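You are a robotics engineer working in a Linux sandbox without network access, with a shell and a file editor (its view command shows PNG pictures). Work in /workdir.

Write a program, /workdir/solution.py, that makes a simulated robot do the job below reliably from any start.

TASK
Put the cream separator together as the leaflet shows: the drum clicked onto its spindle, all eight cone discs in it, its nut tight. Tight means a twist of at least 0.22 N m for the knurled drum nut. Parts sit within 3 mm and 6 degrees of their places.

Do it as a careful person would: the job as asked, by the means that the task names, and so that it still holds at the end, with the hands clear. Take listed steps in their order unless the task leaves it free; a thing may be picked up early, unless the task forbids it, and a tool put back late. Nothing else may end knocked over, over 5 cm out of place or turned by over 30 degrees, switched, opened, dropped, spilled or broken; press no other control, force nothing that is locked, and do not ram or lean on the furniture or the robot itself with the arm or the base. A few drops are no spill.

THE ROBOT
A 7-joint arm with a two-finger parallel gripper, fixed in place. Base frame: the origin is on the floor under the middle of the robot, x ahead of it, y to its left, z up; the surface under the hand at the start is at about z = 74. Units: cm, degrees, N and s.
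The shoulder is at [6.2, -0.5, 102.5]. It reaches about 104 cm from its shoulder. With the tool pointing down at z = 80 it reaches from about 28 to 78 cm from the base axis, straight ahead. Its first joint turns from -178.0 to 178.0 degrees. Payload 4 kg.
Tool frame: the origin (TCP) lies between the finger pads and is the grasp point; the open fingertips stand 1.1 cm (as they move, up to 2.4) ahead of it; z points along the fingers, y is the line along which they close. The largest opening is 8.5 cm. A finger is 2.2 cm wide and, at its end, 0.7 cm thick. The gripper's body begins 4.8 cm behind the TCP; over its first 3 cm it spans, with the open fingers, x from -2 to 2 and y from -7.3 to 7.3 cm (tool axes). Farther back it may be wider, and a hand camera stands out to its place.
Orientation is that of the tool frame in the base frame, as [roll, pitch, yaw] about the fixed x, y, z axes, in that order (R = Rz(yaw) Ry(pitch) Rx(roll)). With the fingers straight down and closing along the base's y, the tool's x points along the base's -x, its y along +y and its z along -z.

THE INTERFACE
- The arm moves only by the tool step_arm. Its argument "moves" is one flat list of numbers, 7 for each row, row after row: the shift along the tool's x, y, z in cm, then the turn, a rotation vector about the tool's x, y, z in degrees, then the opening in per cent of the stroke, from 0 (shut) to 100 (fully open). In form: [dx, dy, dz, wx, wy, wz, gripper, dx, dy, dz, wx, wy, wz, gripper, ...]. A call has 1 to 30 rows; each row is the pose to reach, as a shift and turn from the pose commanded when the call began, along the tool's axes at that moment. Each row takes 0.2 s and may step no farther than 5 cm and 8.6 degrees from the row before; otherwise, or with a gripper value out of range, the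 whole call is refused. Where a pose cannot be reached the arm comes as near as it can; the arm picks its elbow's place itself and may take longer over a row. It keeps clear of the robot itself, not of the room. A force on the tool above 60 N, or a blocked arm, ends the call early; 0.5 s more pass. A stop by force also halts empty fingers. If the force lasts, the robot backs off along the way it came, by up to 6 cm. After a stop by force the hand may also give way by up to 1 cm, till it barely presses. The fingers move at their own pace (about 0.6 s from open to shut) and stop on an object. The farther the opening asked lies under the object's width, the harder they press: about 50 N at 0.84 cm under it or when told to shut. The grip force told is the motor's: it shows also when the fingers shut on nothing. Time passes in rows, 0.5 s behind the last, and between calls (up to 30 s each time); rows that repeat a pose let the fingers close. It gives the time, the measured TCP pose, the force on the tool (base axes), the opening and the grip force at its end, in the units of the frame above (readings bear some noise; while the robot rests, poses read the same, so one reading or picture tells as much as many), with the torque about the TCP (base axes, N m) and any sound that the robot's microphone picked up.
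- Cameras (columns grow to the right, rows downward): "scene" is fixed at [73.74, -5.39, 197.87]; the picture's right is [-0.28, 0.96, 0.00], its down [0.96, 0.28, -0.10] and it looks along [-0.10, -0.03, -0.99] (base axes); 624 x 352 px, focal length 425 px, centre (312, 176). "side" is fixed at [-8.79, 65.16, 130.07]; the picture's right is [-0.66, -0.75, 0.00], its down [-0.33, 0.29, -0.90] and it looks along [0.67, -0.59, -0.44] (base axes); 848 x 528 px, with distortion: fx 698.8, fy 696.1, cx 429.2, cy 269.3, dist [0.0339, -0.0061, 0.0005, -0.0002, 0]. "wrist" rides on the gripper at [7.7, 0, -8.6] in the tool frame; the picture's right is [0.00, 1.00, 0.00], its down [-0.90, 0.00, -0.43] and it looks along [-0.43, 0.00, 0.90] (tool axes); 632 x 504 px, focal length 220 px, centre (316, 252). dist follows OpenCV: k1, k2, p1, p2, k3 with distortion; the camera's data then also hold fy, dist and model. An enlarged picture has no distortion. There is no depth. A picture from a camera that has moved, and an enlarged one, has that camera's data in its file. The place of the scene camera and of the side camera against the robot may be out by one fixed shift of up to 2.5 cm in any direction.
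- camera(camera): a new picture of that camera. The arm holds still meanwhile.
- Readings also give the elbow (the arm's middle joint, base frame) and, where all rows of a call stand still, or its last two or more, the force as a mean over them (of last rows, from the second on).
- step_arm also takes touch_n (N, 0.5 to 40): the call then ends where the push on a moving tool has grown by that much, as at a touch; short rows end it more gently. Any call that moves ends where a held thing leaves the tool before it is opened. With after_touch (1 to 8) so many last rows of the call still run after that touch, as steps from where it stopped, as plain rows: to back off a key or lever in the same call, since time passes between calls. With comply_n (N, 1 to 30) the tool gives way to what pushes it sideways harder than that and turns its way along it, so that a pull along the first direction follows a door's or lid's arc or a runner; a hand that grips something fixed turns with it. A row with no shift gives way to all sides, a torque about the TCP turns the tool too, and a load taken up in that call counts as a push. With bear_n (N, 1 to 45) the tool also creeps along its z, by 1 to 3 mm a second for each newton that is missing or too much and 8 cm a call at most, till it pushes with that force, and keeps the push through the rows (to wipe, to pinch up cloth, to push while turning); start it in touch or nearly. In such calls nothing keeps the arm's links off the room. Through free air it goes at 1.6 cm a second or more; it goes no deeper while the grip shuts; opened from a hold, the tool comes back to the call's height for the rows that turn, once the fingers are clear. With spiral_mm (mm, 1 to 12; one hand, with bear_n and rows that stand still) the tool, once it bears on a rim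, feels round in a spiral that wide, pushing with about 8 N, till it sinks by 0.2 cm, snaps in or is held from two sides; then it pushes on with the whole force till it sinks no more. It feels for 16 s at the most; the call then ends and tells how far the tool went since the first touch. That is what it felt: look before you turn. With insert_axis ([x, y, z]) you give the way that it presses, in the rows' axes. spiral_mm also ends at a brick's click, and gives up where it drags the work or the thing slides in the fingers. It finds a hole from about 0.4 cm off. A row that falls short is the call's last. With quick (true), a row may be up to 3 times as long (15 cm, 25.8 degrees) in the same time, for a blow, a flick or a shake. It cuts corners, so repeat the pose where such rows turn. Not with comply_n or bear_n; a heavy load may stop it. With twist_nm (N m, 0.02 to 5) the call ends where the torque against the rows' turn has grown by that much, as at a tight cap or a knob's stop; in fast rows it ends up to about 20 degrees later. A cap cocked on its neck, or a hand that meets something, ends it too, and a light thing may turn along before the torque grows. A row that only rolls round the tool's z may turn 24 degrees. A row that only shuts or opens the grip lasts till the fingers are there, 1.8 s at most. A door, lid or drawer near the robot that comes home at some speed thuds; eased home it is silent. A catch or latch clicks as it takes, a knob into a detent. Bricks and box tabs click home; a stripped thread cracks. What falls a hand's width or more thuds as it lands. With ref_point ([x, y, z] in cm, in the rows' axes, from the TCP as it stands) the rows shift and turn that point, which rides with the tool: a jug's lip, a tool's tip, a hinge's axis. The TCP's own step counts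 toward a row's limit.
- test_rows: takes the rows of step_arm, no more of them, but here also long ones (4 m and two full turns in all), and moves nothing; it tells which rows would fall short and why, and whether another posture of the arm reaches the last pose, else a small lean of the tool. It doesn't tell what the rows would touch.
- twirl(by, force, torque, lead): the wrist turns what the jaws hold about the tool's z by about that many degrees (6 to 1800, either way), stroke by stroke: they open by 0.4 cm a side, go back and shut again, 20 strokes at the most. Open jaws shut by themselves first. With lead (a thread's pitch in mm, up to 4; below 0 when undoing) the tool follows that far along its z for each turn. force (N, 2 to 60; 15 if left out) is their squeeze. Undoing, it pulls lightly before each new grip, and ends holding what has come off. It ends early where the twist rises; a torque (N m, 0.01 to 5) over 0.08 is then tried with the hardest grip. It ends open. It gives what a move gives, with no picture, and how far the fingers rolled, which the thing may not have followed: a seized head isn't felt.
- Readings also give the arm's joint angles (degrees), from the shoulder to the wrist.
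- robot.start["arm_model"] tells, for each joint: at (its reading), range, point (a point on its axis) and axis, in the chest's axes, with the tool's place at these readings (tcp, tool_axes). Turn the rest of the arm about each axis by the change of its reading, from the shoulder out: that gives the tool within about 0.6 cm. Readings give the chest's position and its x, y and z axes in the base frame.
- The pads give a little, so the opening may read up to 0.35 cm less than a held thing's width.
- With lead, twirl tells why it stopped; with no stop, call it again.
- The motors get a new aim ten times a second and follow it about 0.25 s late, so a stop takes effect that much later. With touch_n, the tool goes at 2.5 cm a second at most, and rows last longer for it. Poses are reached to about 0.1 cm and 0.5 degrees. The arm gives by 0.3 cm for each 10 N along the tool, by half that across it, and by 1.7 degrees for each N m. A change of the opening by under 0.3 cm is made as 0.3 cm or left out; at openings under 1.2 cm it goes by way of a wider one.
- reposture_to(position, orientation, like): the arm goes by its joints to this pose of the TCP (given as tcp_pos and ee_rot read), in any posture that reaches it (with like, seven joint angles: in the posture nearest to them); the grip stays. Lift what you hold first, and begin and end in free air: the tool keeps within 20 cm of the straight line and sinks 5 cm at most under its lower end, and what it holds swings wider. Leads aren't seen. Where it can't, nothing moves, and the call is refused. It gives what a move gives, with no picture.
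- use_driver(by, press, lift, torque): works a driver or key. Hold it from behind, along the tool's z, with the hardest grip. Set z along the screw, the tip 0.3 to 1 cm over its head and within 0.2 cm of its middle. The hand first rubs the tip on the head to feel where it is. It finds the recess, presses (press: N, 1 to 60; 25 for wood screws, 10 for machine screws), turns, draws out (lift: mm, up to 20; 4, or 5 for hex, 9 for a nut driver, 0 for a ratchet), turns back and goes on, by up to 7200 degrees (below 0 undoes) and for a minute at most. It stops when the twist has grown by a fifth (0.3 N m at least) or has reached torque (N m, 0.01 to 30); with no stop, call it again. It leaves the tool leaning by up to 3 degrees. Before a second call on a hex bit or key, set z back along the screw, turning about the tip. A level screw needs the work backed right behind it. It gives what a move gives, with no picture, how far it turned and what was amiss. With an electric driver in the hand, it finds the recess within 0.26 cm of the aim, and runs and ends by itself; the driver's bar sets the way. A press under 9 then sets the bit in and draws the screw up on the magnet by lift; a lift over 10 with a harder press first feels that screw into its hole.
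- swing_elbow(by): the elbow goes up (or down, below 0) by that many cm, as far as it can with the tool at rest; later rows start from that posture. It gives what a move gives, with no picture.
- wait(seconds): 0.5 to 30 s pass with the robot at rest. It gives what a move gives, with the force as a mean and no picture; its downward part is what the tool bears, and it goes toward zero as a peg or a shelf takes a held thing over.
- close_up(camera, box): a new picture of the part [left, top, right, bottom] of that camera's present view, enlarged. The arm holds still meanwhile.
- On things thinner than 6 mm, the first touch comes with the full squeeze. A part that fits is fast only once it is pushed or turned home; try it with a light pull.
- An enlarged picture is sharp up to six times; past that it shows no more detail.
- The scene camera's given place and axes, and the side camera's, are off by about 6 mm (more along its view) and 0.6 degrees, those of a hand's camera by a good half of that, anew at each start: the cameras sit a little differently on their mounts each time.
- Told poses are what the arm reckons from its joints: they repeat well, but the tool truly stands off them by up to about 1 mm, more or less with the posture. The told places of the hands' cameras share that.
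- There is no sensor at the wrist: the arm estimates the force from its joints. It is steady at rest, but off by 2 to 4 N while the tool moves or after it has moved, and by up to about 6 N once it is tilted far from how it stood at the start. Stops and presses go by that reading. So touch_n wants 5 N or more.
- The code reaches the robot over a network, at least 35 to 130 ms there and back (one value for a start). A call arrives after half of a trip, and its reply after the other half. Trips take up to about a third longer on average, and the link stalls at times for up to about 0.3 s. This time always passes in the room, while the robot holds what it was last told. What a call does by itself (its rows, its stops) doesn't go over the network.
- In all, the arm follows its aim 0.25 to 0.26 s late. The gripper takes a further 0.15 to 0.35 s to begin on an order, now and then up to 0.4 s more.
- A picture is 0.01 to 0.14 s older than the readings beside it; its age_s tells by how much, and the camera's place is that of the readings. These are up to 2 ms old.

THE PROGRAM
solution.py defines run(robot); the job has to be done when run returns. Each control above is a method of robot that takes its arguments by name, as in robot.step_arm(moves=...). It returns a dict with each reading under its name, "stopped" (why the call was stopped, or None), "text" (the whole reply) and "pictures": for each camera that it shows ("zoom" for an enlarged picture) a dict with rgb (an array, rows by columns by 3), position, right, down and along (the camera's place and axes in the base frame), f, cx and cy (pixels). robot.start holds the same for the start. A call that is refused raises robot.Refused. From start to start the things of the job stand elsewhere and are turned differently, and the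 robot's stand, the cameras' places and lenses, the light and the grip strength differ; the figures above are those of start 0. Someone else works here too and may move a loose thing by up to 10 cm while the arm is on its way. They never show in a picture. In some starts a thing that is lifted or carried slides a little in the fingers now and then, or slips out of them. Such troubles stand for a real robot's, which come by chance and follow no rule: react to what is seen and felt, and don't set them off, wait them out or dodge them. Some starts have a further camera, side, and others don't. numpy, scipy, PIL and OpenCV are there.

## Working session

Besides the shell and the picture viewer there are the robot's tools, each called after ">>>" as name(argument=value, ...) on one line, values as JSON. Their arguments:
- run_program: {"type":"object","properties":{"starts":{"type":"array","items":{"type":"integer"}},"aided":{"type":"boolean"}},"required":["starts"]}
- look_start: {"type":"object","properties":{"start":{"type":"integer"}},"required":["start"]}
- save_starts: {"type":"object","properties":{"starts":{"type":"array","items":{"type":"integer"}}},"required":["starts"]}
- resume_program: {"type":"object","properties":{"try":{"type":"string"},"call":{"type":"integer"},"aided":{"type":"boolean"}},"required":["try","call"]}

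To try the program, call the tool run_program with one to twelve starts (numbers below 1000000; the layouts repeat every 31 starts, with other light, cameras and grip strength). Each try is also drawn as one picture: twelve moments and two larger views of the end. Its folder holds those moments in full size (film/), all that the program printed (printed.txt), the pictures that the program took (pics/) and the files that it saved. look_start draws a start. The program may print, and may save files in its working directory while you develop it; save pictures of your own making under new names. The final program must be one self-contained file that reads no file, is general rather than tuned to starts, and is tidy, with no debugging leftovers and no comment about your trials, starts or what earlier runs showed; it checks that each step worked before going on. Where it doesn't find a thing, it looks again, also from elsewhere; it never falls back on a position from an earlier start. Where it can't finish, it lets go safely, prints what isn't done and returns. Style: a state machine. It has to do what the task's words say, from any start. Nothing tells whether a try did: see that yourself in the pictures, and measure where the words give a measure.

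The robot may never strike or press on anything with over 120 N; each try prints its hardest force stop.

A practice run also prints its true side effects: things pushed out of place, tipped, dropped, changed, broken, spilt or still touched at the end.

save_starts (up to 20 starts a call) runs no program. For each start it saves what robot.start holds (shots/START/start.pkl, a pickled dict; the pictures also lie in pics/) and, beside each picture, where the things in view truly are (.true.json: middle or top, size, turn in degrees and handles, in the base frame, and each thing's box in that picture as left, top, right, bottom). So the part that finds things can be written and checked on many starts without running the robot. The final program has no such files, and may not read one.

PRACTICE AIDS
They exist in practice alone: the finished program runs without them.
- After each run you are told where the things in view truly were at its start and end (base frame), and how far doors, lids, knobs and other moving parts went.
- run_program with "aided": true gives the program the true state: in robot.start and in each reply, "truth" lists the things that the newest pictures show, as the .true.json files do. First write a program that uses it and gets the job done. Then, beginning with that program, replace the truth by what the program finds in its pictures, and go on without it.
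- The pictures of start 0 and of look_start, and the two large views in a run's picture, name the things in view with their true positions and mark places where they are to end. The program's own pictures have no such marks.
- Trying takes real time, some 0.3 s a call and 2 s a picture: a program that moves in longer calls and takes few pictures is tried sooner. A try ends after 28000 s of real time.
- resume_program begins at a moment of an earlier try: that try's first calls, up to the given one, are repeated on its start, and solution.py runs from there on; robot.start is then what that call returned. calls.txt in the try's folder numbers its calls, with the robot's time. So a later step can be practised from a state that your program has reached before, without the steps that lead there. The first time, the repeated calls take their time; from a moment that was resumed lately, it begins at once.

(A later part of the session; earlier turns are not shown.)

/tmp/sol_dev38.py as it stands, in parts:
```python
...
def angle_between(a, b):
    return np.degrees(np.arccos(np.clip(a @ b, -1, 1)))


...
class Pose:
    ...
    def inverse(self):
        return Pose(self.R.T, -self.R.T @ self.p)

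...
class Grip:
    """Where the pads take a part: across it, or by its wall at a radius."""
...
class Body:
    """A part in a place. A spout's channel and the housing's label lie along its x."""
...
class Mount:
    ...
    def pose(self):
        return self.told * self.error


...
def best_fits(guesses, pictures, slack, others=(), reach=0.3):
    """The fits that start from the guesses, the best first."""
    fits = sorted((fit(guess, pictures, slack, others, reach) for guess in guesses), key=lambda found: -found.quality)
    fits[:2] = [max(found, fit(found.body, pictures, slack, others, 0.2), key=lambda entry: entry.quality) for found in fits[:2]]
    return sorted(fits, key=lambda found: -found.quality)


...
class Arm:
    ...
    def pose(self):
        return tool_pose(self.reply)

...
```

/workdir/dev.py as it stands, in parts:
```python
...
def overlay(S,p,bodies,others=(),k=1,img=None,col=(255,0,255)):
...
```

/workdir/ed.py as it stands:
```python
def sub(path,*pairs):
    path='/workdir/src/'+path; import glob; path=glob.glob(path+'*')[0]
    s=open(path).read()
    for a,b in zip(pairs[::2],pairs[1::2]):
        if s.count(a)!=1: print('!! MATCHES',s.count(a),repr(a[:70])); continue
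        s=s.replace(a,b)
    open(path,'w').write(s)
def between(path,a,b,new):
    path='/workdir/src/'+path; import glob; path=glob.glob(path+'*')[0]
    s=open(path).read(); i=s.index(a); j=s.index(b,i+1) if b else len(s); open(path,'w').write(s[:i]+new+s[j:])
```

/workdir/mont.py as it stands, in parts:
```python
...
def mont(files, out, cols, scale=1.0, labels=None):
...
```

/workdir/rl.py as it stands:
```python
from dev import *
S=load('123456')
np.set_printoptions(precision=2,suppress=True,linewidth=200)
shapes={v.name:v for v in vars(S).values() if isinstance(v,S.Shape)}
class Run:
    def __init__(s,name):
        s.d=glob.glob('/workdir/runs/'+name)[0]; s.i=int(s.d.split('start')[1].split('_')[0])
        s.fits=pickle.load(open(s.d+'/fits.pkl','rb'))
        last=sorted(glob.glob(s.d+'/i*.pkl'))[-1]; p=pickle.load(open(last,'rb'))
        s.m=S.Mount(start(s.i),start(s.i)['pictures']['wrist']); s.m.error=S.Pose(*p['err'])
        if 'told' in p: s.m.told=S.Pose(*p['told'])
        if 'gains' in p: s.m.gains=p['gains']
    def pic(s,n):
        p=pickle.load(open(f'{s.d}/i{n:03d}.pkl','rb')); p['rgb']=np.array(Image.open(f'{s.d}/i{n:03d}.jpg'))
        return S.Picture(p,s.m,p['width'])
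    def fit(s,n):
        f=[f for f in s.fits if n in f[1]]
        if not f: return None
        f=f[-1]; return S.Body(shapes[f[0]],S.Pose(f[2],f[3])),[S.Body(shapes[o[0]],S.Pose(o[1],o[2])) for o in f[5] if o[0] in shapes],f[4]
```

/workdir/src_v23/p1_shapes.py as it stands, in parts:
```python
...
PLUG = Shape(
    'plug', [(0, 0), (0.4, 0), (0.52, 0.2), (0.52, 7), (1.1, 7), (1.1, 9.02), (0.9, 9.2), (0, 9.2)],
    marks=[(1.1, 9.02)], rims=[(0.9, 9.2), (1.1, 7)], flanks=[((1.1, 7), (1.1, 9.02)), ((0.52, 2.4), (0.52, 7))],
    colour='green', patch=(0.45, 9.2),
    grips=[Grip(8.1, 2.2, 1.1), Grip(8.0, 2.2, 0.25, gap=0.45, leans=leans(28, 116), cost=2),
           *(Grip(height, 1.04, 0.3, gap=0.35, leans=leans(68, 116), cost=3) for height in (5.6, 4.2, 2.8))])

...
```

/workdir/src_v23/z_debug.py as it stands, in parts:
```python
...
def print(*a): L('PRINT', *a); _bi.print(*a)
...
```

```bash
cd /workdir && cat src/p5_plan.py; cat src/p4_arm.py
```

```text
# ---------------------------------------------------------------- planning

def room(points, radii, things, axis=None):
    """The least gap between some balls and the things or the table."""
    gaps = points[..., 2] - TABLE
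    rough = points.reshape(-1, 3)[::min(7, points.size // 30 + 1)]
    for thing in things:
        if thing.distance(rough).min() < 9:
            gaps = np.minimum(gaps, thing.distance(points))
    return (gaps - radii).min(axis)


def hand_room(tools, opening, things, spare=0.25, axis=None):
    """The least gap round the hand at these poses. All but its fingers need some room to spare."""
    fingers, rest = hand_balls(round(opening, 1))
    balls = np.concatenate([fingers, rest + [0, 0, 0, spare]])
    return room(np.stack([tool.to_world(balls[:, :3]) for tool in tools]), balls[:, 3], things, axis)


def least_cost(start, goal, grip, lean, tip):
    """What a move costs at the least, for the tool's tilt at its two ends."""
    tilts = np.array([start.tilt, goal.tilt + tip]) - abs(lean)
    return np.sum((tilts / 25) ** 2) + 2 * grip.cost + (tip / 20) ** 2 if np.abs(tilts).max() < 80 else np.inf


@dataclass(frozen=True)
class Hold:
    """A grip, the side from which it is taken, and the tool's lean about the line on which it closes."""
    grip: Grip
    side: float
    lean: float

    @property
    def on_pad(self):
        """The place of contact in the tool's frame."""
        return np.array([-np.sign(self.lean) * self.grip.corner, 0, fingertip(self.grip.width) - self.grip.bite])

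    @property
    def tool(self):
        """The tool's pose in the part's frame."""
        R = about_z(self.side) @ DOWN @ about_y(self.lean)
        contact = about_z(self.side) @ [0, self.grip.radius, self.grip.height]
        return Pose(R, contact - R @ self.on_pad)

    def suits(self, shape):
        """Whether the shut hand meets the part with its pads alone."""
        aloft = upright(0, 0, 10 * TABLE)
        return hand_room([aloft * self.tool], self.grip.width, [Body(shape, aloft)], spare=0) > -0.35

    def tipped(self, shape, pose, angle):
        """An upright pose, tipped about the rim of its foot so that the tool leans less by that angle."""
        side, way = about_z(self.side), np.sign(self.lean)
        return pose * Pose(side @ about_y(-way * angle) @ side.T, np.zeros(3)).about(side @ [-way * shape.foot, 0, 0])


@dataclass
class Station:
    """Where the hand takes a part or lets it go."""
    hold: Hold
    rest: Pose          # how the part rests there
    part: Pose          # how it is held there, which differs if it is let go tipped and falls onto its foot
    rise: float         # how high over it the hand comes and leaves
    drop: float         # how far over its place the part is let go, as the hand gets no lower
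    way: np.ndarray     # the direction in which the open hand comes clear of the part
    cost: float

    @property
    def tool(self):
        return self.part * self.hold.tool


def squared(body, yaw=0.0):
    """The pose of a body whose heading does not matter, spun to a yaw or, if it is tilted, so that its y is level."""
    pose = body.pose
    if body.shape.nose:
        return pose
    return pose.spun(yaw - bearing(pose.R[:, 0]) if abs(pose.axis[2]) > 0.997 else bearing(pose.R[2]) + 180)


class Planner:
    """Chooses holds that suit both ends of a move, and ways on which nothing is touched."""

    def __init__(self, scene):
        self.scene = scene
        self.failed = []        # the tool poses at which taking a part went wrong

    def station(self, shape, rest, hold, rise, things, drops, tip):
        pose = hold.tipped(shape, rest, tip)
        tool = pose * hold.tool
        if abs(tool.R[2, 1]) > 0.7 or tool.axis[2] > 0.05:
            return None
        joints = posture(tool)
        if joints is None or room(forearm(joints), FOREARM_RADIUS, things) < 0:
            return None
        for drop in np.arange(drops[0], drops[1] + 0.1, 0.4):
            if all(hand_room([tool.raised(drop)], opening, things) > 0.1 for opening in (hold.grip.open, hold.grip.width)):
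                break
        else:
            return None
        straight = [tool.raised(height) for height in np.linspace(drop, rise, 7)]
        slanted = [straight[0].shifted(-distance * tool.axis) for distance in np.linspace(0, rise - drop, 7)]
        slanted += [slanted[-1].raised(height) for height in (1.5, 3, 5, 7)]
        for way, tools in ((UP, straight), (-tool.axis, slanted)):
            if hand_room(tools, hold.grip.open, [Body(shape, pose.raised(drop))]) > 0.05:
                break
        else:
            return None
        postures = [joints, posture(straight[-1]), posture(tools[-1])]
        gap = hand_room(straight + tools * (tools is slanted), hold.grip.open, things)
        if gap < 0.1 or any(joints is None for joints in postures):
            return None
        cost = max(map(strain, postures)) + (angle_between(-tool.axis, UP) / 25) ** 2 + 0.5 * drop + 0.5 / min(gap, 2.0)
        cost += hold.grip.cost + (tip / 20) ** 2 + 3 * (tools is slanted)
        cost += min(max(0, -hold.lean) / 12, 5)     # the camera sees best from above
        cost += 8 * tool.R[2, 1] ** 2               # jaws that close level leave the part where it lies
        cost += 6 * sum(np.all(np.array(tool.gap(failed)) < [2.5, 25]) for failed in self.failed)
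        return Station(hold, rest, pose, rise, drop, way, cost)

    def stations(self, body, grip, lean, rise, things, drops=(0, 0), tip=0):
        """The stations for a grip and a lean, from all sides that work."""
        pose = squared(body, bearing(self.scene.board.pose.R[:, 0]))
        found = (self.station(body.shape, pose, Hold(grip, side, lean), rise, things, drops, tip) for side in range(0, 360, 15))
        return [station for station in found if station]

    def moves(self, body, goals, rise, drops=(0, 0), max_lean=180, tips=(0,)):
        """Yields the best pair of stations for each of the goals to which a body can be moved."""
        shape, things, picks = body.shape, self.scene.things(but=body), {}
        grips = [replace(grip, radius=radius) for grip in shape.grips for radius in {grip.radius, -grip.radius}]
        options = [(grip, lean, tip) for grip in grips for size in grip.leans for lean in {size, -size} for tip in tips
                   if tip <= size <= max_lean and Hold(grip, 0, lean).suits(shape)]
        for goal in goals:
            best = np.inf, None
            for least, (grip, lean, tip) in sorted(((least_cost(body.pose, goal, *option), option) for option in options),
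                                                   key=lambda entry: entry[0]):
                if least >= best[0] - 0.5:
                    break
                if (grip, lean) not in picks:
                    picks[grip, lean] = self.stations(body, grip, lean, PICK_RISE, things)
                places = picks[grip, lean] and self.stations(
                    Body(shape, goal), grip, lean, rise, things, TIPPED_DROPS if tip else drops, tip)
                for pick, place in itertools.product(picks[grip, lean], places):
                    if (not shape.nose or pick.hold.side == place.hold.side) and pick.cost + place.cost < best[0]:
                        best = pick.cost + place.cost, (pick, place)
            if best[1]:
                yield best[1]

    def first_move(self, body, goals, onward, **options):
        """The move to the first of the goals from which onward(body) finds a plan, or None."""
        moves = self.moves(body, goals, STOPOVER_RISE, **options)
        return next((move for move in moves if self.supposing(body, move[1].rest, onward)), None)

    def free_spots(self, body, radius):
        """Places on the bare table with that much room round them, the handiest first."""
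        scene, plan = self.scene, self.scene.plan
        inside = ndimage.distance_transform_edt(scene.top)[::10, ::10] * Plan.CELL
        places = np.dstack([plan.xy[::10, ::10], np.full(inside.shape, TABLE + 0.5)])
        gaps = np.min([inside + 1] + [thing.distance(places + z * UP) for thing in scene.things(but=body)
                                      for z in (0, 3, 7)], axis=0)
        cost = (np.abs(np.linalg.norm(places[..., :2] - SHOULDER[:2], axis=-1) - 52) / 6) ** 2 \
            + np.linalg.norm(places - body.middle, axis=-1) / 15 - np.minimum(gaps - radius, 7) / 1.5
        spots = []
        for place in places[gaps > radius][np.argsort(cost[gaps > radius])]:
            if all(np.linalg.norm(place[:2] - spot) > 7 for spot in spots):
                spots.append(place[:2])
        return spots[:6]

    def stopover(self, body, onward):
        """A move that stands a part on the table, or the ring on its rack, so that onward(body) finds a plan."""
        shape = body.shape
        if shape is RING:
            return self.first_move(body, [upright(*rack) for kind, rack in self.scene.racks if kind is RING], onward)
        if shape.toppling < 10:
            return None
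        yaws = bearing(body.pose.R[:, 0]) + np.array([0, 60, -60, 120, -120, 180] if shape.nose else [0])
        goals = [upright(*spot, TABLE, yaw) for spot in self.free_spots(body, shape.radius + (5.0 if shape.blocks else 2.0))
                 for yaw in yaws]
        squat = body.pose.tilt > 60 and shape.toppling > 55
        tips = [tip for tip in (0, 20, 35, 50, 60) if tip < shape.toppling - 8] if squat else [0]
        return self.first_move(body, goals, onward, tips=tips)

    def turnabout(self, body, onward):
        """A move that takes a part that is not upright into the open, so that onward(body) finds a plan."""
        shape, goals = body.shape, []
        spots = self.free_spots(body, max(shape.height / 2, shape.radius) + 2)[:3]
        for rest, spot in itertools.product(shape.rests()[1:], spots):
            for yaw in (90, -90, 0, 45, -45) if rest.tilt < 179 or shape.nose else (0,):
                goal = upright(0, 0, TABLE, bearing(spot - SHOULDER[:2]) + yaw) * rest
                goals.append(goal.shifted([*(spot - Body(shape, goal).middle[:2]), 0]))
        return self.first_move(body, goals, onward, drops=(0, 1.2))

    def clearing(self, body, onward):
        """A loose neighbour that keeps onward(body) from finding a plan, and a move that takes it out of the way."""
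        near = sorted((other for other in self.scene.loose if other is not body and other.shape not in ON_BOARD),
                      key=lambda other: other.distance(body.middle[None])[0])
        for other in near[:3]:
            if self.supposing(other, other.pose.raised(-50), lambda _: onward(body)):
                move = self.stopover(other, lambda _: onward(body))
                if move:
                    return other, move
        return body, None

    @staticmethod
    def supposing(body, pose, plan):
        """What a plan would be if the body stood at that pose."""
        kept, body.pose = body.pose, pose
        try:
            return plan(body)
        finally:
            body.pose = kept

    def route(self, start, joints, goal, opening, held=None):
        """Tool poses that lead to the goal by the joints, and over all things. A held body is carried no higher than needed."""
        things, target = self.scene.things(), posture(goal)
        if target is None:
            raise Setback('a place is out of reach')
        if np.linalg.norm((goal.p - start.p)[:2]) > 10:
            things.append(LOOSE_LAYER)
        between = np.linspace(joints, target, int(np.abs(target - joints).max() / 6) + 2)[1:-1]
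        across = [start, *subdivided([start, *map(pose_at, between), goal], 3.0, 6.0)]
        places = np.array([tool.p for tool in across])
        along = np.r_[0, np.cumsum(np.linalg.norm(np.diff(places[:, :2], axis=0), axis=1))]
        ramps = np.maximum(0, np.abs(along - along[:, None]) - 3.1)
        least = np.maximum(places[:, 2], min(start.p[2], goal.p[2]))
        if held:
            least[1:-1] = least.min()
        while least.max() < TABLE + 58:
            levels = (least - ramps).max(1)
            way = [within_reach(tool.raised(level - tool.p[2])) for tool, level in zip(across, levels)]
            blocked = hand_room(way, opening, things, axis=1) < 1.2
            if held:
                blocked |= room(np.stack([(tool * held.pose).to_world(held.shape.skin) for tool in way]), 0, things, 1) < 1.0
            if not blocked.any():
                return [way[0], *way, way[-1], goal]
            least[blocked] = levels[blocked] + 1.5
        raise Setback('no free way was found')


PICK_RISE, STOPOVER_RISE = 6.0, 4.0
TIPPED_DROPS = (0.0, 2.4)
LOOSE_LAYER = Block(upright(0, 0, TABLE), (400, 400, 9.0))     # in which a thing may have been moved unseen


# ---------------------------------------------------------------- the arm

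SHOULDER = np.array([6.0, 0.0, 102.5])
UPPER_ARM, FOREARM, WRIST_TO_TCP = 42.1, 31.45, 30.95
FOREARM_RADIUS = 7.0        # with room for an elbow that swings aside
JOINT_LIMITS = np.array([175, 126, 175, 145, 175, 117, 175.0])
REACH = 71.8                # of the wrist from the shoulder, short of a stretched elbow


def pose_at(joints):
    upper = about_z(joints[0]) @ about_y(joints[1])
    fore = upper @ about_z(-joints[2]) @ about_y(joints[3])
    tool = fore @ about_z(-joints[4]) @ about_y(joints[5]) @ about_z(180 - joints[6])
    return Pose(tool, SHOULDER + UPPER_ARM * upper[:, 2] + FOREARM * fore[:, 2] + WRIST_TO_TCP * tool[:, 2])


def wrist_of(tool):
    return tool.p - WRIST_TO_TCP * tool.axis - SHOULDER


def posture(tool):
    """The joint angles for a tool pose, with the elbow up; None if it is out of reach."""
    wrist = wrist_of(tool)
    span = np.linalg.norm(wrist)
    if not 20 < span < REACH or np.hypot(*wrist[:2]) < 12:
        return None
    elbow = np.degrees(np.arccos((span ** 2 - UPPER_ARM ** 2 - FOREARM ** 2) / (2 * UPPER_ARM * FOREARM)))
    shoulder = angle_between(wrist / span, UP) - np.degrees(np.arcsin(FOREARM * np.sin(np.radians(elbow)) / span))
    hand = (about_z(bearing(wrist)) @ about_y(shoulder + elbow)).T @ tool.R @ about_z(180)
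    roll = wrap(2 * bearing(hand[:, 2])) / 2
    bent = about_z(-roll) @ hand
    pitch = np.degrees(np.arctan2(bent[0, 2], bent[2, 2]))
    joints = np.array([bearing(wrist), shoulder, 0, elbow, -roll, pitch, -bearing((about_y(-pitch) @ bent)[:, 0])])
    return joints if np.all(np.abs(joints) < JOINT_LIMITS - 5) else None


def forearm(joints):
    """Points along the forearm."""
    elbow = SHOULDER + UPPER_ARM * (about_z(joints[0]) @ about_y(joints[1]))[:, 2]
    return np.linspace(elbow, SHOULDER + wrist_of(pose_at(joints)), 7)


def strain(joints):
    """A cost for postures near the joints' limits or with a stretched elbow."""
    margins = np.append(JOINT_LIMITS - np.abs(joints), joints[3] - 15)
    return np.sum(np.maximum(0, 1 - margins / 30) ** 2) * 3 + (joints[6] / 180) ** 2 + (joints[4] / 120) ** 2


def within_reach(tool):
    """The pose itself, or the nearest one at its height that the wrist reaches."""
    wrist = wrist_of(tool)
    out = np.hypot(*wrist[:2])
    nearest, farthest = np.sqrt(np.maximum(np.array([29.0, REACH - 0.5]) ** 2 - wrist[2] ** 2, 15.0 ** 2))
    return tool.shifted((np.clip(out, nearest, farthest) - out) * unit(wrist * [1, 1, 0]))


def subdivided(poses, step, angle):
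    """The poses that follow the first one, filled in so that no step is longer than given."""
    filled = []
    for a, b in zip(poses, poses[1:]):
        count = int(max(1, *np.ceil(np.array(a.gap(b)) / [step, angle])))
        filled += [a.toward(b, k / count) for k in range(1, count + 1)]
    return filled


class Arm:
    """The robot's controls, in terms of tool poses in the base frame."""

    def __init__(self, robot):
        self.robot = robot
        self.reply = robot.wait(seconds=0.5)
        self.lens = robot.camera(camera='wrist')['pictures']['wrist']
        self.mount = Mount(self.reply, self.lens)
        self.aim = self.pose
        self.opening = FULL_OPENING

    @property
    def pose(self):
        return tool_pose(self.reply)

    @property
    def joints(self):
        return np.array(self.reply['joint angles'], float)

    @property
    def width(self):
        return self.reply['width']

    def call(self, control, **arguments):
        """Runs a control after which the arm's aim is where it stands."""
        try:
            self.reply = getattr(self.robot, control)(**arguments)
        except self.robot.Refused as refusal:
            raise Setback(f'{control} was refused: {refusal}')
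        self.aim = self.pose
        return self.reply

    def follow(self, poses, step=3.0, angle=6.0, **options):
        """Moves through the poses. Returns why it was stopped on the way, if it was."""
        waiting = list(poses)
        while waiting:
            waiting = subdivided([self.aim, *waiting], step, angle)
            batch, waiting = waiting[:30], waiting[30:]
            rows = [[*self.aim.to_local(pose.p), *turn_vector(self.aim.R.T @ pose.R), 100 * self.opening / FULL_OPENING]
                    for pose in batch]
            stopped = self.call('step_arm', moves=[float(value) for row in rows for value in row], **options)['stopped']
            if stopped:
                return stopped
            if np.all(np.array(batch[-1].gap(self.pose)) < [0.25, 1.2]):
                self.aim = batch[-1].toward(self.pose, 0.3)
        return None

    def go(self, *poses, **options):
        """Moves through the poses, with nothing expected in the way."""
        for way in (poses, poses[-1:], poses[-1:]):
            stopped = self.follow(way, **options)
            if stopped:
                raise Setback(f'the arm was stopped: {stopped}')
            if np.all(np.array(poses[-1].gap(self.pose)) < [0.6, 3.0]):
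                return
            self.follow([self.aim])
        raise Setback('the arm did not get to its place')

    def settle(self, pose):
        """Goes to a pose and makes up for what is missing."""
        self.go(pose, step=1.5)
        for _ in range(2):
            if np.any(np.array(pose.gap(self.pose)) > [0.08, 0.6]):
                self.go(self.aim * self.pose.inverse() * self.pose.toward(pose, 0.8))

    def rise(self, height):
        """Goes up to a height, or as near to it as the arm gets."""
        if self.pose.p[2] < height:
            self.follow([within_reach(self.pose.raised(height - self.pose.p[2]))], step=1.5, touch_n=15)

    def rest(self):
        """Lets the arm come to rest, so that its reading holds for the next picture."""
        self.reply = self.robot.wait(seconds=0.5)

    def set_opening(self, opening):
        self.opening = float(np.clip(opening, 0, FULL_OPENING))
        self.follow([self.aim] * 2)

    def repost(self, pose):
        """Goes by the joints to a pose in free air, with the elbow up."""
        angles = Rotation.from_matrix(pose.R).as_euler('xyz', degrees=True)
        if posture(pose) is None:
            raise Setback('a place is out of reach')
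        self.call('reposture_to', position=pose.p.tolist(), orientation=angles.tolist(), like=posture(pose).tolist())

    def picture(self, points=None):
        """A picture of the hand camera, enlarged to the points if some are given."""
        box = np.array([[72, 0], [560, 389.0]])
        if points is not None:
            lens, seen = self.lens, (self.pose * self.mount.pose).to_local(points)
            size = np.array(lens['rgb'].shape[1::-1])
            pixels = np.clip([lens['cx'], lens['cy']] + lens['f'] * seen[:, :2] / np.maximum(seen[:, 2:], 1), 0, size)
            half = size / 2 * np.clip((np.ptp(pixels, axis=0) / size).max(), 0.2, 1)
            middle = np.clip((pixels.min(0) + pixels.max(0)) / 2, half, size - half)
            box = np.array([middle - half, middle + half])
        reply = self.robot.close_up(camera='wrist', box=[int(round(value)) for value in box.ravel()])
        return Picture(reply['pictures']['zoom'], self.mount, self.width)

    def picture_of(self, body, margin=1.5):
        skin = body.pose.to_world(body.shape.skin)
        return self.picture(skin + margin * unit(skin - body.middle))

    def viewpoint(self, point, distance, yaw=0.0, lean=12.0, aside=0.0):
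        """A tool pose from which the camera sees a point. At a lean of 12 it looks straight down on it."""
        R = about_z(bearing(point - SHOULDER) + 180 + yaw) @ DOWN @ about_y(lean)
        sight = R @ about_y(-12) @ turn([aside, 0, 0]) @ UP
        return within_reach(Pose(R, point - distance * sight - R @ self.mount.told.p))
```

```bash
cd /workdir && cat src/p3_survey.py
```

```text
# ---------------------------------------------------------------- finding the parts

def hue_and_saturation(colours):
    hsv = cv2.cvtColor(np.float32(colours).reshape(1, -1, 3) / 255, cv2.COLOR_RGB2HSV).reshape(np.shape(colours))
    return hsv[..., 0], hsv[..., 1]


def has_colour(colours, name):
    """Which of the colours pass for the named one."""
    hue, spread, palest, deepest = {
        'red': (9, 16, 0.39, 1), 'orange': (22, 12, 0.32, 1), 'yellow': (40, 14, 0.3, 1), 'brass': (36, 18, 0.22, 1),
        'green': (115, 45, 0.1, 1), 'blue': (210, 18, 0.39, 1), 'wood': (29, 14, 0.12, 0.55),
        'ivory': (40, 180, 0, 0.33), 'white': (0, 180, 0, 0.25), 'steel': (0, 180, 0, 0.4)}[name]
    hues, saturation = hue_and_saturation(colours)
    return (np.abs(wrap(hues - hue)) <= spread) & (saturation >= palest) & (saturation <= deepest)


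def colours_at(points, pictures, bodies):
    """The colours of those points that are in view."""
    return np.concatenate([picture.colours(picture.project(points[None]))[0, picture.unhidden(points, bodies)]
                           for picture in pictures])


def shows_its_colour(body, pictures, others):
    """Whether a body shows in its colour, unless it mirrors its surroundings or too little of it is in view."""
    points, colours = body.pose.to_world(body.shape.surface(0.6)), []
    for picture in pictures:
        facing = body.distance(points + 0.3 * unit(picture.camera.p - points)) > 0.15
        colours.extend(colours_at(points[facing], [picture], [body, *others]))
    if len(colours) < 6:
        return True
    if body.shape.unlike:
        return has_colour(colours, body.shape.unlike).mean() < 0.6
    return body.shape.colour == 'steel' or has_colour(colours, body.shape.colour).mean() > 0.2


def headed(body, pictures, others=()):
    """The body spun to the heading that its nose's colour and its block's edges show, and how clearly (0 to 1)."""
    nose, block = body.shape.nose, body.shape.blocks[0]
    poses = [body.pose.spun(spin) for spin in np.arange(0, 360, 0.75)]
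    bodies = [Body(replace(body.shape, blocks=[]), body.pose), *others]
    directions = np.stack([(pose * block.pose).R[:, 0] for pose in poses])[:, None]

    def share(local, measure):
        points, total, count = np.stack([pose.to_world(local) for pose in poses]), 0.0, 10
        for picture in pictures:
            seen = picture.unhidden(points.reshape(-1, 3), bodies).reshape(points.shape[:2])
            total, count = total + (seen * measure(picture, points)).sum(1), count + seen.sum(1)
        return total / count

    def coloured(picture, points):
        return has_colour(picture.colours(picture.project(points)), nose.colour)

    def edged(picture, points):
        return agreement(picture, points, edge_normals(picture, points, directions), 0.1)

    scores = (share(nose.on, coloured) - 0.7 * share(nose.beside, coloured) + 2 * share(block.long_edges(), edged)) / 3
    scores = ndimage.gaussian_filter1d(scores, 1.0, mode='wrap')
    return Body(body.shape, poses[np.argmax(scores)]), scores.max()


def tint(colours):
    """A colour without its brightness."""
    logs = np.log(colours + 8.0)
    return logs - logs.mean(-1, keepdims=True)


class Plan:
    """A raster over a stretch of the table, with the pictures that show it. Rows run along x, columns along y."""

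    CELL = 0.2

    def __init__(self, pictures, low, high):
        self.pictures, self.low = pictures, np.array(low, float)
        self.xy = np.stack(np.meshgrid(*(np.arange(a, b, self.CELL) for a, b in zip(low, high)), indexing='ij'), -1)

    def view(self, picture, z):
        """A picture laid onto the level z, and the mask of what it covers."""
        camera = picture.camera
        pixels = picture.pixels((self.xy @ camera.R[:2] + (z * UP - camera.p) @ camera.R).astype(np.float32))
        return picture.colours(pixels), picture.shows(pixels)

    def at(self, image, points):
        cells = np.rint((np.asarray(points)[..., :2] - self.low) / self.CELL).astype(int)
        cells = np.clip(cells, 0, np.array(image.shape[:2]) - 1)
        return image[cells[..., 0], cells[..., 1]]

    def round_mean(self, image, radius, weight=np.ones_like):
        """For each cell, the mean of an image along a circle round it, weighted by twice the bearing."""
        steps = np.arange(-int(radius / self.CELL) - 3, int(radius / self.CELL) + 4) * self.CELL
        rows, cols = np.meshgrid(steps, steps, indexing='ij')
        ring = np.exp(-0.5 * ((np.hypot(rows, cols) - radius) / 0.14) ** 2)
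        kernel = ring / ring.sum() * weight(2 * np.arctan2(rows, cols))
        return cv2.filter2D(np.float32(image), -1, np.float32(kernel), borderType=cv2.BORDER_CONSTANT)

    def standing(self, shape, z):
        """The likely places of a part that stands upright at the level z, with their scores, the best first."""
        total, weight, best = 0.0, 0.0, 0.0
        for picture in self.pictures:
            score = 0.0
            for radius, height in shape.marks:
                image, covered = self.view(picture, z + height)
                for part, wave in zip(edge_field(image, 3.0), (np.cos, np.sin)):
                    score = score + self.round_mean(part * covered, radius, wave) / len(shape.marks)
            image, covered = self.view(picture, z + shape.patch[1])
            share = self.round_mean(covered, shape.radius)
            coloured = self.round_mean(has_colour(image, shape.colour) & covered, shape.patch[0])
            score = score / np.maximum(share, 0.7) * np.minimum(1, 0.2 + 2 * coloured)
            total, weight, best = total + score * share, weight + share, np.maximum(best, score)
        scores = (best + total / np.maximum(weight, 0.7)) / 2
        peaks = np.argwhere((scores == ndimage.maximum_filter(scores, 15)) & (scores > 0.3))
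        return sorted(((Body(shape, upright(*self.xy[row, col], z)), scores[row, col]) for row, col in peaks),
                      key=lambda entry: -entry[1])

    def shown(self, test, z):
        """The cells of the level z whose colour passes a test in at least one picture."""
        views = (self.view(picture, z) for picture in self.pictures)
        return np.any([test(image) & covered for image, covered in views], axis=0)

    def nearest(self, test, z):
        """The same, in the picture taken nearest to each cell, and for each cell that picture's number."""
        views = [self.view(picture, z) for picture in self.pictures]
        numbers = np.argmin([np.linalg.norm(self.xy - picture.camera.p[:2], axis=-1) + 1e3 * ~covered
                             for picture, (_, covered) in zip(self.pictures, views)], axis=0)
        return np.choose(numbers, [test(image) for image, _ in views]), numbers

    def blobs(self, mask, trim=0.6):
        """The connected parts of a mask, as arrays of places, the largest first."""
        mask = cv2.morphologyEx(np.uint8(mask), cv2.MORPH_OPEN, np.ones((round(trim / self.CELL),) * 2))
        labels, _ = ndimage.label(mask)
        found = [self.xy[box][labels[box] == k + 1] for k, box in enumerate(ndimage.find_objects(labels))]
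        return sorted(found, key=len, reverse=True)


def is_smooth(image, slope=3.0):
    return np.hypot(*edge_field(image, slope)) < 0.6


def table_test(colour):
    """A test for the parts of an image that look like the bare table of this colour."""
    def test(image):
        brighter = np.maximum(0, np.log((image.sum(-1) + 1) / colour.sum()) - 0.2)
        return is_smooth(image) & (np.linalg.norm(tint(image) - tint(colour), axis=-1) + 0.5 * brighter < 0.17)
    return test


def rectangle(places):
    """The smallest rectangle round places: its pose on the table, with x along its short side, and its sides."""
    middle, sides, yaw = cv2.minAreaRect(np.float32(places))
    return upright(*middle, TABLE, yaw + 90 * (sides[0] > sides[1])), sorted(sides)


def find_leaflet(places):
    """The leaning leaflet, from the places of the table that it hides."""
    corners = cv2.approxPolyDP(cv2.convexHull(np.float32(places)), 1.0, True)[:, 0]
    sides = [(a, b) for a, b in zip(corners, np.roll(corners, -1, 0)) if (a + b)[0] / 2 < places[:, 0].mean()]
    a, b = sorted(max(sides, key=lambda side: abs(side[1][1] - side[0][1])), key=lambda end: end[1])
    foot = upright(*(a + b) / 2, TABLE, bearing(b - a) - 90)
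    width = LEAFLET_WIDTH + 2 + abs(np.linalg.norm(b - a) - LEAFLET_WIDTH)
    return Block(foot * Pose(about_y(LEAFLET_LEAN), np.zeros(3)) * upright(10, 0, 0), (20, width, LEAFLET_LENGTH))


def resting_slack(body):
    """How far a body that rests on something may be off, along its own axes and about them."""
    lying = body.shape.lying and abs(body.pose.tilt - body.shape.lying) < 2 and abs(body.pose.R[2, 1]) < 0.1
    return (0.1, 0.5, 0.5, 5, 0.7) if lying else (0.5, 0.5, 0.3, 3, 3)


def right_way_round(found, pictures, others):
    """A fit of the nut, turned over if the face in view tells so: only in its foot has the bore a chamfer."""
    pose = found.body.pose
    facing = unit(pictures[-1].camera.p - pose.p) @ pose.axis
    turned = fit(Body(NUT, pose * Pose(about_y(180), NUT.height * UP)), pictures, (0.3, 0.3, 0.3, 3, 3), others, 0.1)
    return turned if abs(facing) > 0.5 and turned.quality - found.quality > -0.05 * np.sign(facing) else found


class Scene:
    """What is known of the table and the things on it."""

    def __init__(self):
        self.stack = []         # the housing and the parts that are in place
        self.loose = []
        self.fixtures = []      # the board with its pegs, and the leaflet
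        self.board = None
        self.racks = []         # the kinds of parts that the board has racks for, and the racks' places
        self.plan = None
        self.top = None         # the plan's cells that lie on the table
        self.bare = None        # those that some picture shows with nothing on them

    def things(self, but=None):
        return [thing for thing in self.stack + self.loose + self.fixtures if thing is not but]

    def bodies(self, but=None):
        return [body for body in self.stack + self.loose if body is not but]

    def floor(self, point):
        on_board = self.board is not None and self.board.distance(np.array([*point[:2], TABLE + 0.4])) < 0
        return TABLE + BOARD_TOP * on_board

    def lay_out(self, pictures):
        """Maps the table from pictures that cover it."""
        self.plan = plan = Plan(pictures, (20, -84), (104, 84))
        image, covered = plan.view(pictures[len(pictures) // 2], TABLE)
        ahead = covered & (plan.xy[..., 0] > 42) & (plan.xy[..., 1] < 10)
        self.bare = plan.shown(table_test(np.median(image[ahead], axis=0)), TABLE)
        places, *others = plan.blobs(self.bare, 1.6)
        for blob in others:
            joined = np.concatenate([places, blob])
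            if len(blob) * Plan.CELL ** 2 > 350 and rectangle(joined)[1][1] < TABLE_WIDTH + 4:
                places = joined
        pose, sides = rectangle(places)
        self.top = np.all(np.abs((plan.xy - pose.p[:2]) @ pose.R[:2, :2]) < np.array(sides) / 2 - 0.3, axis=-1)
        self.top &= plan.shown(lambda view: True, TABLE)

    def unexplained(self, things, margin):
        """The cells of the table that are covered by something else than these things."""
        covered = self.top & ~self.bare
        places = self.plan.xy[covered]
        heights = TABLE + np.array([0.4, 2, 4, 8])
        points = np.stack([np.c_[places, np.full(len(places), z)] for z in heights])
        for thing in things:
            near = thing.distance(points).min(0) < margin
            if isinstance(thing, Body) and thing.pose.tilt < 20:
                near |= np.linalg.norm(places - thing.pose.p[:2], axis=1) < thing.shape.radius
            points, places = points[:, ~near], places[~near]
        left = np.zeros_like(covered)
        left[tuple(np.rint((places - self.plan.low) / Plan.CELL).astype(int).T)] = True
        return left

    def strays(self):
        """The stretches of the table and the board on which edges show that belong to nothing known."""
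        plan = self.plan
        edges, numbers = plan.nearest(lambda image: ~is_smooth(image, 9.0), TABLE + 0.4)
        points = np.dstack([plan.xy, np.full(edges.shape, TABLE + 0.4)])
        flat_board = Block(self.board.pose.raised(-5), (*self.board.size[:2], 10))
        edges &= ndimage.binary_erosion(self.top, iterations=4) & (np.abs(flat_board.distance(points)) > 1.0)
        sights = np.array([picture.camera.p for picture in plan.pictures])[numbers[edges]] - points[edges]
        rays = points[edges] + sights / sights[:, 2:] * np.r_[0:6:1.0, 6:34:2.0][:, None, None]
        left = np.arange(rays.shape[1])
        for thing in self.things(but=self.board):
            left = left[thing.distance(rays[:, left]).min(0) > 0.9]
        strays = np.zeros_like(edges)
        strays[tuple(np.argwhere(edges)[left].T)] = True
        return plan.blobs(ndimage.binary_closing(strays, iterations=7), 0.6)

    def has_room(self, body):
        """Whether a body that was made out can be where it seems to be."""
        inside = Pose(body.pose.R, body.middle).to_world(0.6 * (body.shape.skin - body.shape.height / 2 * UP))
        if not self.is_racked(body.shape, body.middle) and any(
                isinstance(fixture, Body) and fixture.distance(inside).min() < 0 for fixture in self.fixtures):
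            return False
        return self.plan.at(self.top, body.middle) and all(
            np.linalg.norm((other.middle - body.middle)[:2]) > 0.8 * max(other.shape.radius, body.shape.radius)
            and other.distance(inside).min() > 0 for other in self.bodies())

    def level(self, shape, point):
        """The height at which a part would stand at a point: on its rack, on the board or on the table."""
        if self.board is None or self.is_racked(shape, point):
            return TABLE + ON_BOARD.get(shape, 0.0)
        return self.floor(point)

    def find_standing(self, shape, count):
        """Adds up to so many upright parts of a kind to the loose things."""
        levels = {TABLE + level for level in (ON_BOARD.get(shape, 0.0), 0.0, BOARD_TOP)} if count else ()
        guesses = sorted((entry for level in levels for entry in self.plan.standing(shape, level)), key=lambda entry: -entry[1])
        for guess, score in guesses:
            if count > 0 and score > 0.45 and guess.pose.p[2] == self.level(shape, guess.pose.p) and self.has_room(guess):
                found = fit(guess, self.plan.pictures, (0.4, 0.4, 0.4, 1, 1), self.bodies())
                if found.support > 0.45:
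                    body = Body(shape, upright(*found.body.pose.p[:2], guess.pose.p[2]))
                    self.loose.append(headed(body, self.plan.pictures, self.bodies())[0] if shape.nose else body)
                    count -= 1

    def find_fixtures(self):
        """Finds the board, what the parts stand on there, and the leaflet."""
        plan, aside = self.plan, [body for body in self.bodies() if body.shape not in ON_BOARD]
        wood = plan.shown(lambda image: has_colour(image, 'wood'), TABLE + BOARD_TOP) & self.unexplained(aside, 1.0)
        discs = np.array([body.pose.p for body in self.loose if body.shape is DISC])
        blobs = [blob for blob in plan.blobs(wood, 1.4) if len(blob) > 2000]
        if not blobs or not len(discs):
            raise Setback('the board with the discs was not found')
        pose, sides = rectangle(min(blobs, key=lambda blob: np.linalg.norm(blob.mean(0) - discs.mean(0)[:2])))
        wooden = Block(pose, (*sides, BOARD_TOP))
        self.racks = [(body.shape, body.pose.p) for body in self.loose
                      if body.shape in ON_BOARD and wooden.distance(body.pose.p[None])[0] < 1.5]
        grid, spans = rectangle([rack[:2] for _, rack in self.racks])
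        if np.abs(np.add(spans, 2 * BOARD_MARGIN) - sides).max() < 2.0:
            pose, sides = grid, np.add(spans, 2 * BOARD_MARGIN)
        self.board = Block(pose, (*sides, BOARD_TOP))
        self.fixtures = [self.board]
        for body in self.loose:
            foot = Pose(pose.R, np.array([*body.pose.p[:2], TABLE]))
            body.pose = body.pose.raised(self.level(body.shape, foot.p) - body.pose.p[2])
            if not self.is_racked(body.shape, foot.p):
                continue
            if body.shape in (DISC, NECKED):
                self.fixtures.append(Body(PEG, foot))
            elif body.shape is RING:
                self.fixtures += [Block(foot * upright(0, side * RAIL_OFFSET, 0), RAIL) for side in (-1, 1)]
            elif body.shape is PLUG:
                self.fixtures.append(Body(PLUG_HOLDER, foot))
        hidden = plan.blobs(self.unexplained(self.things(), 1.5), 2.0)
        if hidden and len(hidden[0]) * Plan.CELL ** 2 > 150:
            self.fixtures.append(find_leaflet(hidden[0]))

    def find_fallen(self, shapes):
        """Looks for these parts, however they lie, wherever something unknown covers the table."""
        for blob in self.strays()[:4] if shapes else []:
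            place = np.array([*blob.mean(0), TABLE])
            reach = min(np.linalg.norm(blob - place[:2], axis=1).max(), 6.0)
            pictures = sorted(self.plan.pictures, key=lambda picture: np.linalg.norm(picture.camera.p - place))[:3]
            fits = [self.find_near(shape, place, reach, pictures) for shape in set(shapes)
                    if len(blob) * Plan.CELL ** 2 > 0.5 * shape.radius ** 2]
            best = max((found for found in fits if found), key=lambda found: found.quality, default=None)
            if best:
                self.loose.append(Body(best.body.shape, self.grounded(best.body)))
                shapes.remove(best.body.shape)

    def find_near(self, shape, point, reach, pictures, but=None):
        """The best fit of a part that lies, in any way and on anything, within reach of a point; or None."""
        others, space = self.bodies(but), Space(shape, point, reach, self.things(but))
        guesses = [guess for guess in space.guesses(pictures, 36) if not self.is_known(guess, but)]
        for found in best_fits(guesses[:24], pictures, (0.6, 0.6, 0.6, 10, 10), others, reach=2.0 * space.blur):
            if (found.count > 60 and found.support > (0.47 if self.can_rest(found.body, but) else 0.8)
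                    and not self.is_known(found.body, but) and shows_its_colour(found.body, pictures, others)):
                return found
        return None

    def can_rest(self, body, but):
        """Whether a body is borne by other things from all sides of its weight, and does not lie inside them."""
        points, things = body.pose.to_world(body.shape.surface(0.4)), self.things(but)
        gaps = np.min([points[:, 2] - TABLE] + [thing.distance(points) for thing in things], axis=0)
        touching, weight = np.float32(points[gaps < 0.65, :2]), body.pose.to_world([0, 0, body.shape.weight_height])
        return (len(touching) > 0 and cv2.pointPolygonTest(cv2.convexHull(touching), tuple(weight[:2]), True) > -0.4
                and all(other.distance(points).min() > -0.45 for other in self.bodies(but)))

    def is_known(self, body, but):
        return any(other.shape is body.shape and np.linalg.norm(other.middle - body.middle) < 0.45 for other in self.bodies(but))

    def grounded(self, body):
        """A body's pose, made exact if it seems to rest on the table or the board."""
        for rest in body.shape.rests():
            pose = upright(0, 0, self.floor(body.middle), bearing(body.pose.axis)) * rest
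            pose = Pose(swing(body.pose.axis, pose.axis) @ body.pose.R, pose.p)
            shift = body.middle - Body(body.shape, pose).middle
            if angle_between(pose.axis, body.pose.axis) < 3.5 and abs(shift[2]) < 0.35:
                return pose.shifted(shift * [1, 1, 0])
        return body.pose

    def is_racked(self, shape, point):
        return any(kind is shape and np.linalg.norm((rack - point)[:2]) < 1.2 for kind, rack in self.racks)
```

```bash
cd /workdir && cp -r src src_v24 && python - <<'EOF'
from ed import *
sub('p1', """    'plug', [(0, 0), (0.4, 0), (0.52, 0.2), (0.52, 7), (1.1, 7), (1.1, 9.02), (0.9, 9.2), (0, 9.2)],
    marks=[(1.1, 9.02)], rims=[(0.9, 9.2), (1.1, 7)], flanks=[((1.1, 7), (1.1, 9.02)), ((0.52, 2.4), (0.52, 7))],
    colour='green', patch=(0.45, 9.2),""",
"""    'plug', [(0, 0), (0.45, 0), (0.58, 0.15), (0.58, 7), (1.1, 7), (1.1, 9.01), (0.9, 9.2), (0, 9.2)],
    marks=[(1.1, 9.01)], rims=[(0.9, 9.2), (1.08, 7), (0.45, 0)], flanks=[((1.1, 7), (1.1, 9.01)), ((0.58, 0), (0.58, 7))],
    colour='green', patch=(0.45, 9.2),""",
"Grip(height, 1.04, 0.3,", "Grip(height, 1.16, 0.3,")
EOF
grep -n -i "plug" runs/029_start93/log.txt | head -60; python - <<'EOF'
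from rl import *
R=Run('029_start93')
for f in R.fits:
    if f[0]=='plug' and 138<=f[1][0]<=156: print(f[1],f[3],round(S.Pose(f[2],f[3]).tilt,1),round(f[4],2))
EOF
```

```text
34:  fit plug i[1, 2, 3, 4, 5] sup 0.67 q0.43 n398 p[63.14 12.19  0.83] rel[ 4.69 14.83  0.78] moved[0.14 0.19 0.03] tilt 0.2
46:  mount [-0.36 -0.01  0.13] [ 0.34  0.26 -0.6 ] housing [58.45 -2.64 74.05] label -179 [('milk tank', [46.0, -57.0], 0), ('milk spout', [75.0, -11.0], 0), ('cream spout', [73.0, -33.0], 0), ('float chamber', [51.0, -39.0], 0), ('necked disc', [62.0, 38.0], 0), ('rubber ring', [62.0, 27.0], 0), ('float', [74.0, 21.0], 0), ('plug', [63.0, 12.0], 0), ('drum hood', [47.0, -24.0], 0), ('drum nut', [44.0, 0.0], 0), ('cone disc', [46.0, 12.0], 0), ('cone disc', [45.0, 37.0], 0), ('cone disc', [54.0, 37.0], 0), ('cone disc', [46.0, 20.0], 0), ('cone disc', [45.0, 29.0], 0), ('cone disc', [54.0, 12.0], 0), ('cone disc', [54.0, 20.0], 0), ('cone disc', [54.0, 29.0], 0), ('drum base', [59.0, -22.0], 106)]
166:  near plug i32 0.60
238:  near plug i44 0.66
697:  near plug i128 0.75
759:CHOOSE plug (c484)
760:PLAN plug (c484)
761:  plan final=True plug side 165 lean 8 r0 h8.1 tilt 0>0 | [58.45 -2.64 97.25] side 180 drop 0.0 rise 9.7 cost 0.4 0.5 cpu 0.5
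762:APPROACH plug (c484)
764:  near plug i140 0.67
766:  fit plug i[141] sup 0.91 q0.56 n89 p[63.03 12.1   0.74] rel[ 4.58 14.74  0.69] moved[-0.11 -0.09 -0.06] tilt 0.3
768:  fit plug i[141, 142] sup 0.93 q0.57 n182 p[63.02 12.09  0.78] rel[ 4.58 14.73  0.73] moved[ 0.02 -0.01 -0.02] tilt 0.2
769:  fit plug i[142] sup 0.91 q0.54 n93 p[63.  12.1  0.8] rel[ 4.55 14.73  0.75] moved[-0.01 -0.    0.  ] tilt 0.0
770:GRASP plug (c490)
776:  fit plug i[143] sup 0.74 q0.43 n57 p[63.1  12.26  6.76] rel[ 4.65 14.9   6.71] moved[ 0.05  0.13 -0.02] tilt 0.5
778:CARRY plug (c497)
780:SET plug (c498)
781:  fit plug i[144] sup 0.89 q0.53 n56 p[59.48 -2.68 33.52] rel[ 1.04 -0.04 33.47] moved[ 1.12 -0.06  0.63] tilt 4.7
786:  fit plug i[145] sup 0.86 q0.53 n59 p[58.49 -2.56 26.68] rel[ 0.05  0.08 26.63] moved[ 0.06  0.06 -0.02] tilt 0.6
791:  fit plug i[146] sup 0.88 q0.53 n58 p[58.29 -2.63 26.72] rel[-0.15  0.01 26.67] moved[ 0.01 -0.02 -0.01] tilt 0.1
795:  fit plug i[147] sup 0.88 q0.53 n58 p[58.51 -2.6  26.68] rel[ 0.07  0.03 26.63] moved[-0.01  0.01  0.01] tilt 0.0
799:  fit plug i[148] sup 0.88 q0.53 n59 p[58.43 -2.64 26.69] rel[-0.02  0.   26.64] moved[ 0.02  0.02 -0.  ] tilt 0.2
803:  fit plug i[149] sup 0.86 q0.54 n59 p[58.39 -2.44 26.65] rel[-0.06  0.2  26.59] moved[ 0.04  0.01 -0.04] tilt 0.3
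807:  fit plug i[150] sup 0.88 q0.54 n59 p[58.34 -2.71 26.67] rel[-0.1  -0.07 26.62] moved[-0.03 -0.01  0.05] tilt 0.2
813:  fit plug i[151] sup 0.86 q0.54 n59 p[58.54 -2.51 26.65] rel[ 0.09  0.13 26.6 ] moved[ 0.03  0.   -0.03] tilt 0.3
818:PRINT set: the plug catches on its way down
819:RECOVER plug (c542)
824:SURVEY plug (c546)
832:  fit near 4s plug i[153, 152, 154] sup 0.64 q0.32 n309 p[ 50.42 -23.54   1.14] rel[ -8.03 -20.9    1.09] moved[-5.02  0.21  1.14] tilt 89.6
833:  mount [-0.36 -0.01  0.13] [ 0.34  0.26 -0.6 ] housing [58.45 -2.64 74.05] label -179 [('plug', [50.0, -24.0], 90)]
834:CHOOSE plug (c558)
839:  fit plug i[157, 158, 159] sup 0.89 q0.44 n309 p[ 50.4 -23.8   0.6] rel[ -8.05 -21.16   0.55] moved[-0.02 -0.26 -0.54] tilt 86.2
840:  fit plug i[157, 158, 159] sup 0.89 q0.44 n309 p[ 50.4 -23.8   0.6] rel[ -8.05 -21.16   0.55] moved[-0.02 -0.26 -0.54] tilt 86.2
841:PLAN plug (c565)
842:  plan final=False plug side 180 lean 84 r0 h8.0 tilt 85>85 | [ 54.26 -22.01  74.5 ] side 180 drop 0.0 rise 4.0 cost 2.5 2.7 cpu 0.9
843:APPROACH plug (c565)
845:  near plug i160 0.63
847:  fit plug i[161] sup 0.94 q0.46 n108 p[ 50.38 -24.05   0.49] rel[ -8.07 -21.41   0.44] moved[-0.03 -0.25 -0.01] tilt 85.1
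849:  fit plug i[161, 162] sup 0.81 q0.41 n216 p[ 50.37 -23.89   0.51] rel[ -8.08 -21.25   0.46] moved[-0.01  0.16  0.01] tilt 85.2
850:  fit plug i[162] sup 0.84 q0.41 n108 p[ 50.36 -23.87   0.5 ] rel[ -8.08 -21.24   0.45] moved[-0.    0.01  0.  ] tilt 85.1
851:GRASP plug (c571)
857:  fit plug i[163] sup 0.84 q0.48 n77 p[ 50.29 -23.74   6.57] rel[ -8.15 -21.11   6.52] moved[-0.    0.19  0.02] tilt 85.7
859:CARRY plug (c578)
862:SET plug (c580)
863:  fit plug i[164] sup 0.79 q0.44 n76 p[ 54.13 -21.94   4.44] rel[ -4.31 -19.3    4.39] moved[-0.11  0.04 -0.01] tilt 85.0
869:RELEASE plug (c586)
872:CHECK plug (c588)
873:  fit plug i[165] sup 0.96 q0.45 n108 p[ 54.31 -22.03   0.5 ] rel[ -4.13 -19.39   0.45] moved[ 0.06 -0.02 -0.  ] tilt 85.2
874:PLAN plug (c589)
875:  plan final=True plug side 180 lean 44 r0 h8.0 tilt 85>0 | [58.45 -2.64 97.25] side 180 drop 0.0 rise 9.7 cost 6.0 5.4 cpu 0.4
876:APPROACH plug (c589)
878:  near plug i166 0.66
880:  fit plug i[167] sup 0.92 q0.47 n98 p[ 54.38 -21.95   0.51] rel[ -4.07 -19.32   0.46] moved[0.07 0.07 0.01] tilt 85.2
882:  fit plug i[167, 168] sup 0.95 q0.51 n177 p[ 54.36 -21.96   0.54] rel[ -4.09 -19.32   0.49] moved[-0.02 -0.    0.04] tilt 85.3
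883:  fit plug i[168] sup 0.97 q0.49 n80 p[ 54.36 -21.95   0.51] rel[ -4.09 -19.32   0.46] moved[-0.    0.01  0.01] tilt 85.1
884:GRASP plug (c595)
890:  fit plug i[169] sup 0.98 q0.48 n43 p[ 54.33 -21.94   6.64] rel[ -4.12 -19.3    6.58] moved[0.03 0.01 0.06] tilt 85.3
892:CARRY plug (c602)
895:SET plug (c604)
896:  fit plug i[170] sup 0.95 q0.52 n39 p[58.26 -2.7  33.03] rel[-0.18 -0.07 32.97] moved[-0.06 -0.07  0.09] tilt 1.0
[141] [63.03 12.1  74.74] 0.3 0.91
[141, 142] [63.02 12.09 74.78] 0.2 0.93
[142] [63.  12.1 74.8] 0.0 0.91
[143] [63.1  12.26 80.76] 0.5 0.74
[144] [ 59.48  -2.68 107.52] 4.7 0.89
[145] [ 58.49  -2.56 100.68] 0.6 0.86
[146] [ 58.29  -2.63 100.72] 0.1 0.88
[147] [ 58.51  -2.6  100.68] 0.0 0.88
[148] [ 58.43  -2.64 100.69] 0.2 0.88
[149] [ 58.39  -2.44 100.65] 0.3 0.86
[150] [ 58.34  -2.71 100.67] 0.2 0.88
[151] [ 58.54  -2.51 100.65] 0.3 0.86
[153, 152, 154] [ 50.42 -23.54  75.14] 89.6 0.64
```

```bash
cd /workdir && cat > t44.py <<'EOF'
from rl import *
R=Run('029_start93'); ims=[]
p=R.pic(143); b=R.fit(143)[0]
f=S.fit(b,[p],(.3,.3,.3,3,3),reach=.25); held=p.hand.inverse()*f.body.pose; print(143,f.support,f.quality,f.count,held.p,f.body.pose.tilt)
for n in (144,145,146):
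    p=R.pic(n); old=R.fit(n)[0]
    a=S.best_fits([S.Body(S.PLUG,p.hand*held)],[p],(.3,.3,.3,3,3),reach=.25)[0]
    c=S.best_fits([old],[p],(.3,.3,.3,3,3),reach=.25)[0]
    for g in (a,c): print(n,round(g.support,2),round(g.quality,2),g.count,(p.hand.inverse()*g.body.pose).p,round(S.angle_between(p.hand.axis,-g.body.pose.axis),1))
    if n==144: ims+= [overlay(S,p,[],k=1),overlay(S,p,[a.body],k=1),overlay(S,p,[c.body],k=1)]
ims.append(overlay(S,R.pic(143),[f.body],k=1))
mont(ims,'v/a.png',2,1.2,['raw','prior','old',143])
EOF
python t44.py
```

```text
143 0.95 0.5741760224604013 80 [-0.8   0.07  9.35] 1.1284751301306675
144 1.0 0.63 79 [-0.75  0.06  9.28] 6.4
144 0.87 0.47 79 [-0.21  0.04  9.  ] 4.5
145 1.0 0.67 79 [-0.77  0.06  9.34] 6.3
145 0.78 0.41 79 [-0.12 -0.01  9.01] 4.0
146 1.0 0.67 79 [-0.77  0.05  9.35] 6.2
146 0.82 0.4 79 [-0.11  0.01  9.01] 3.9
```

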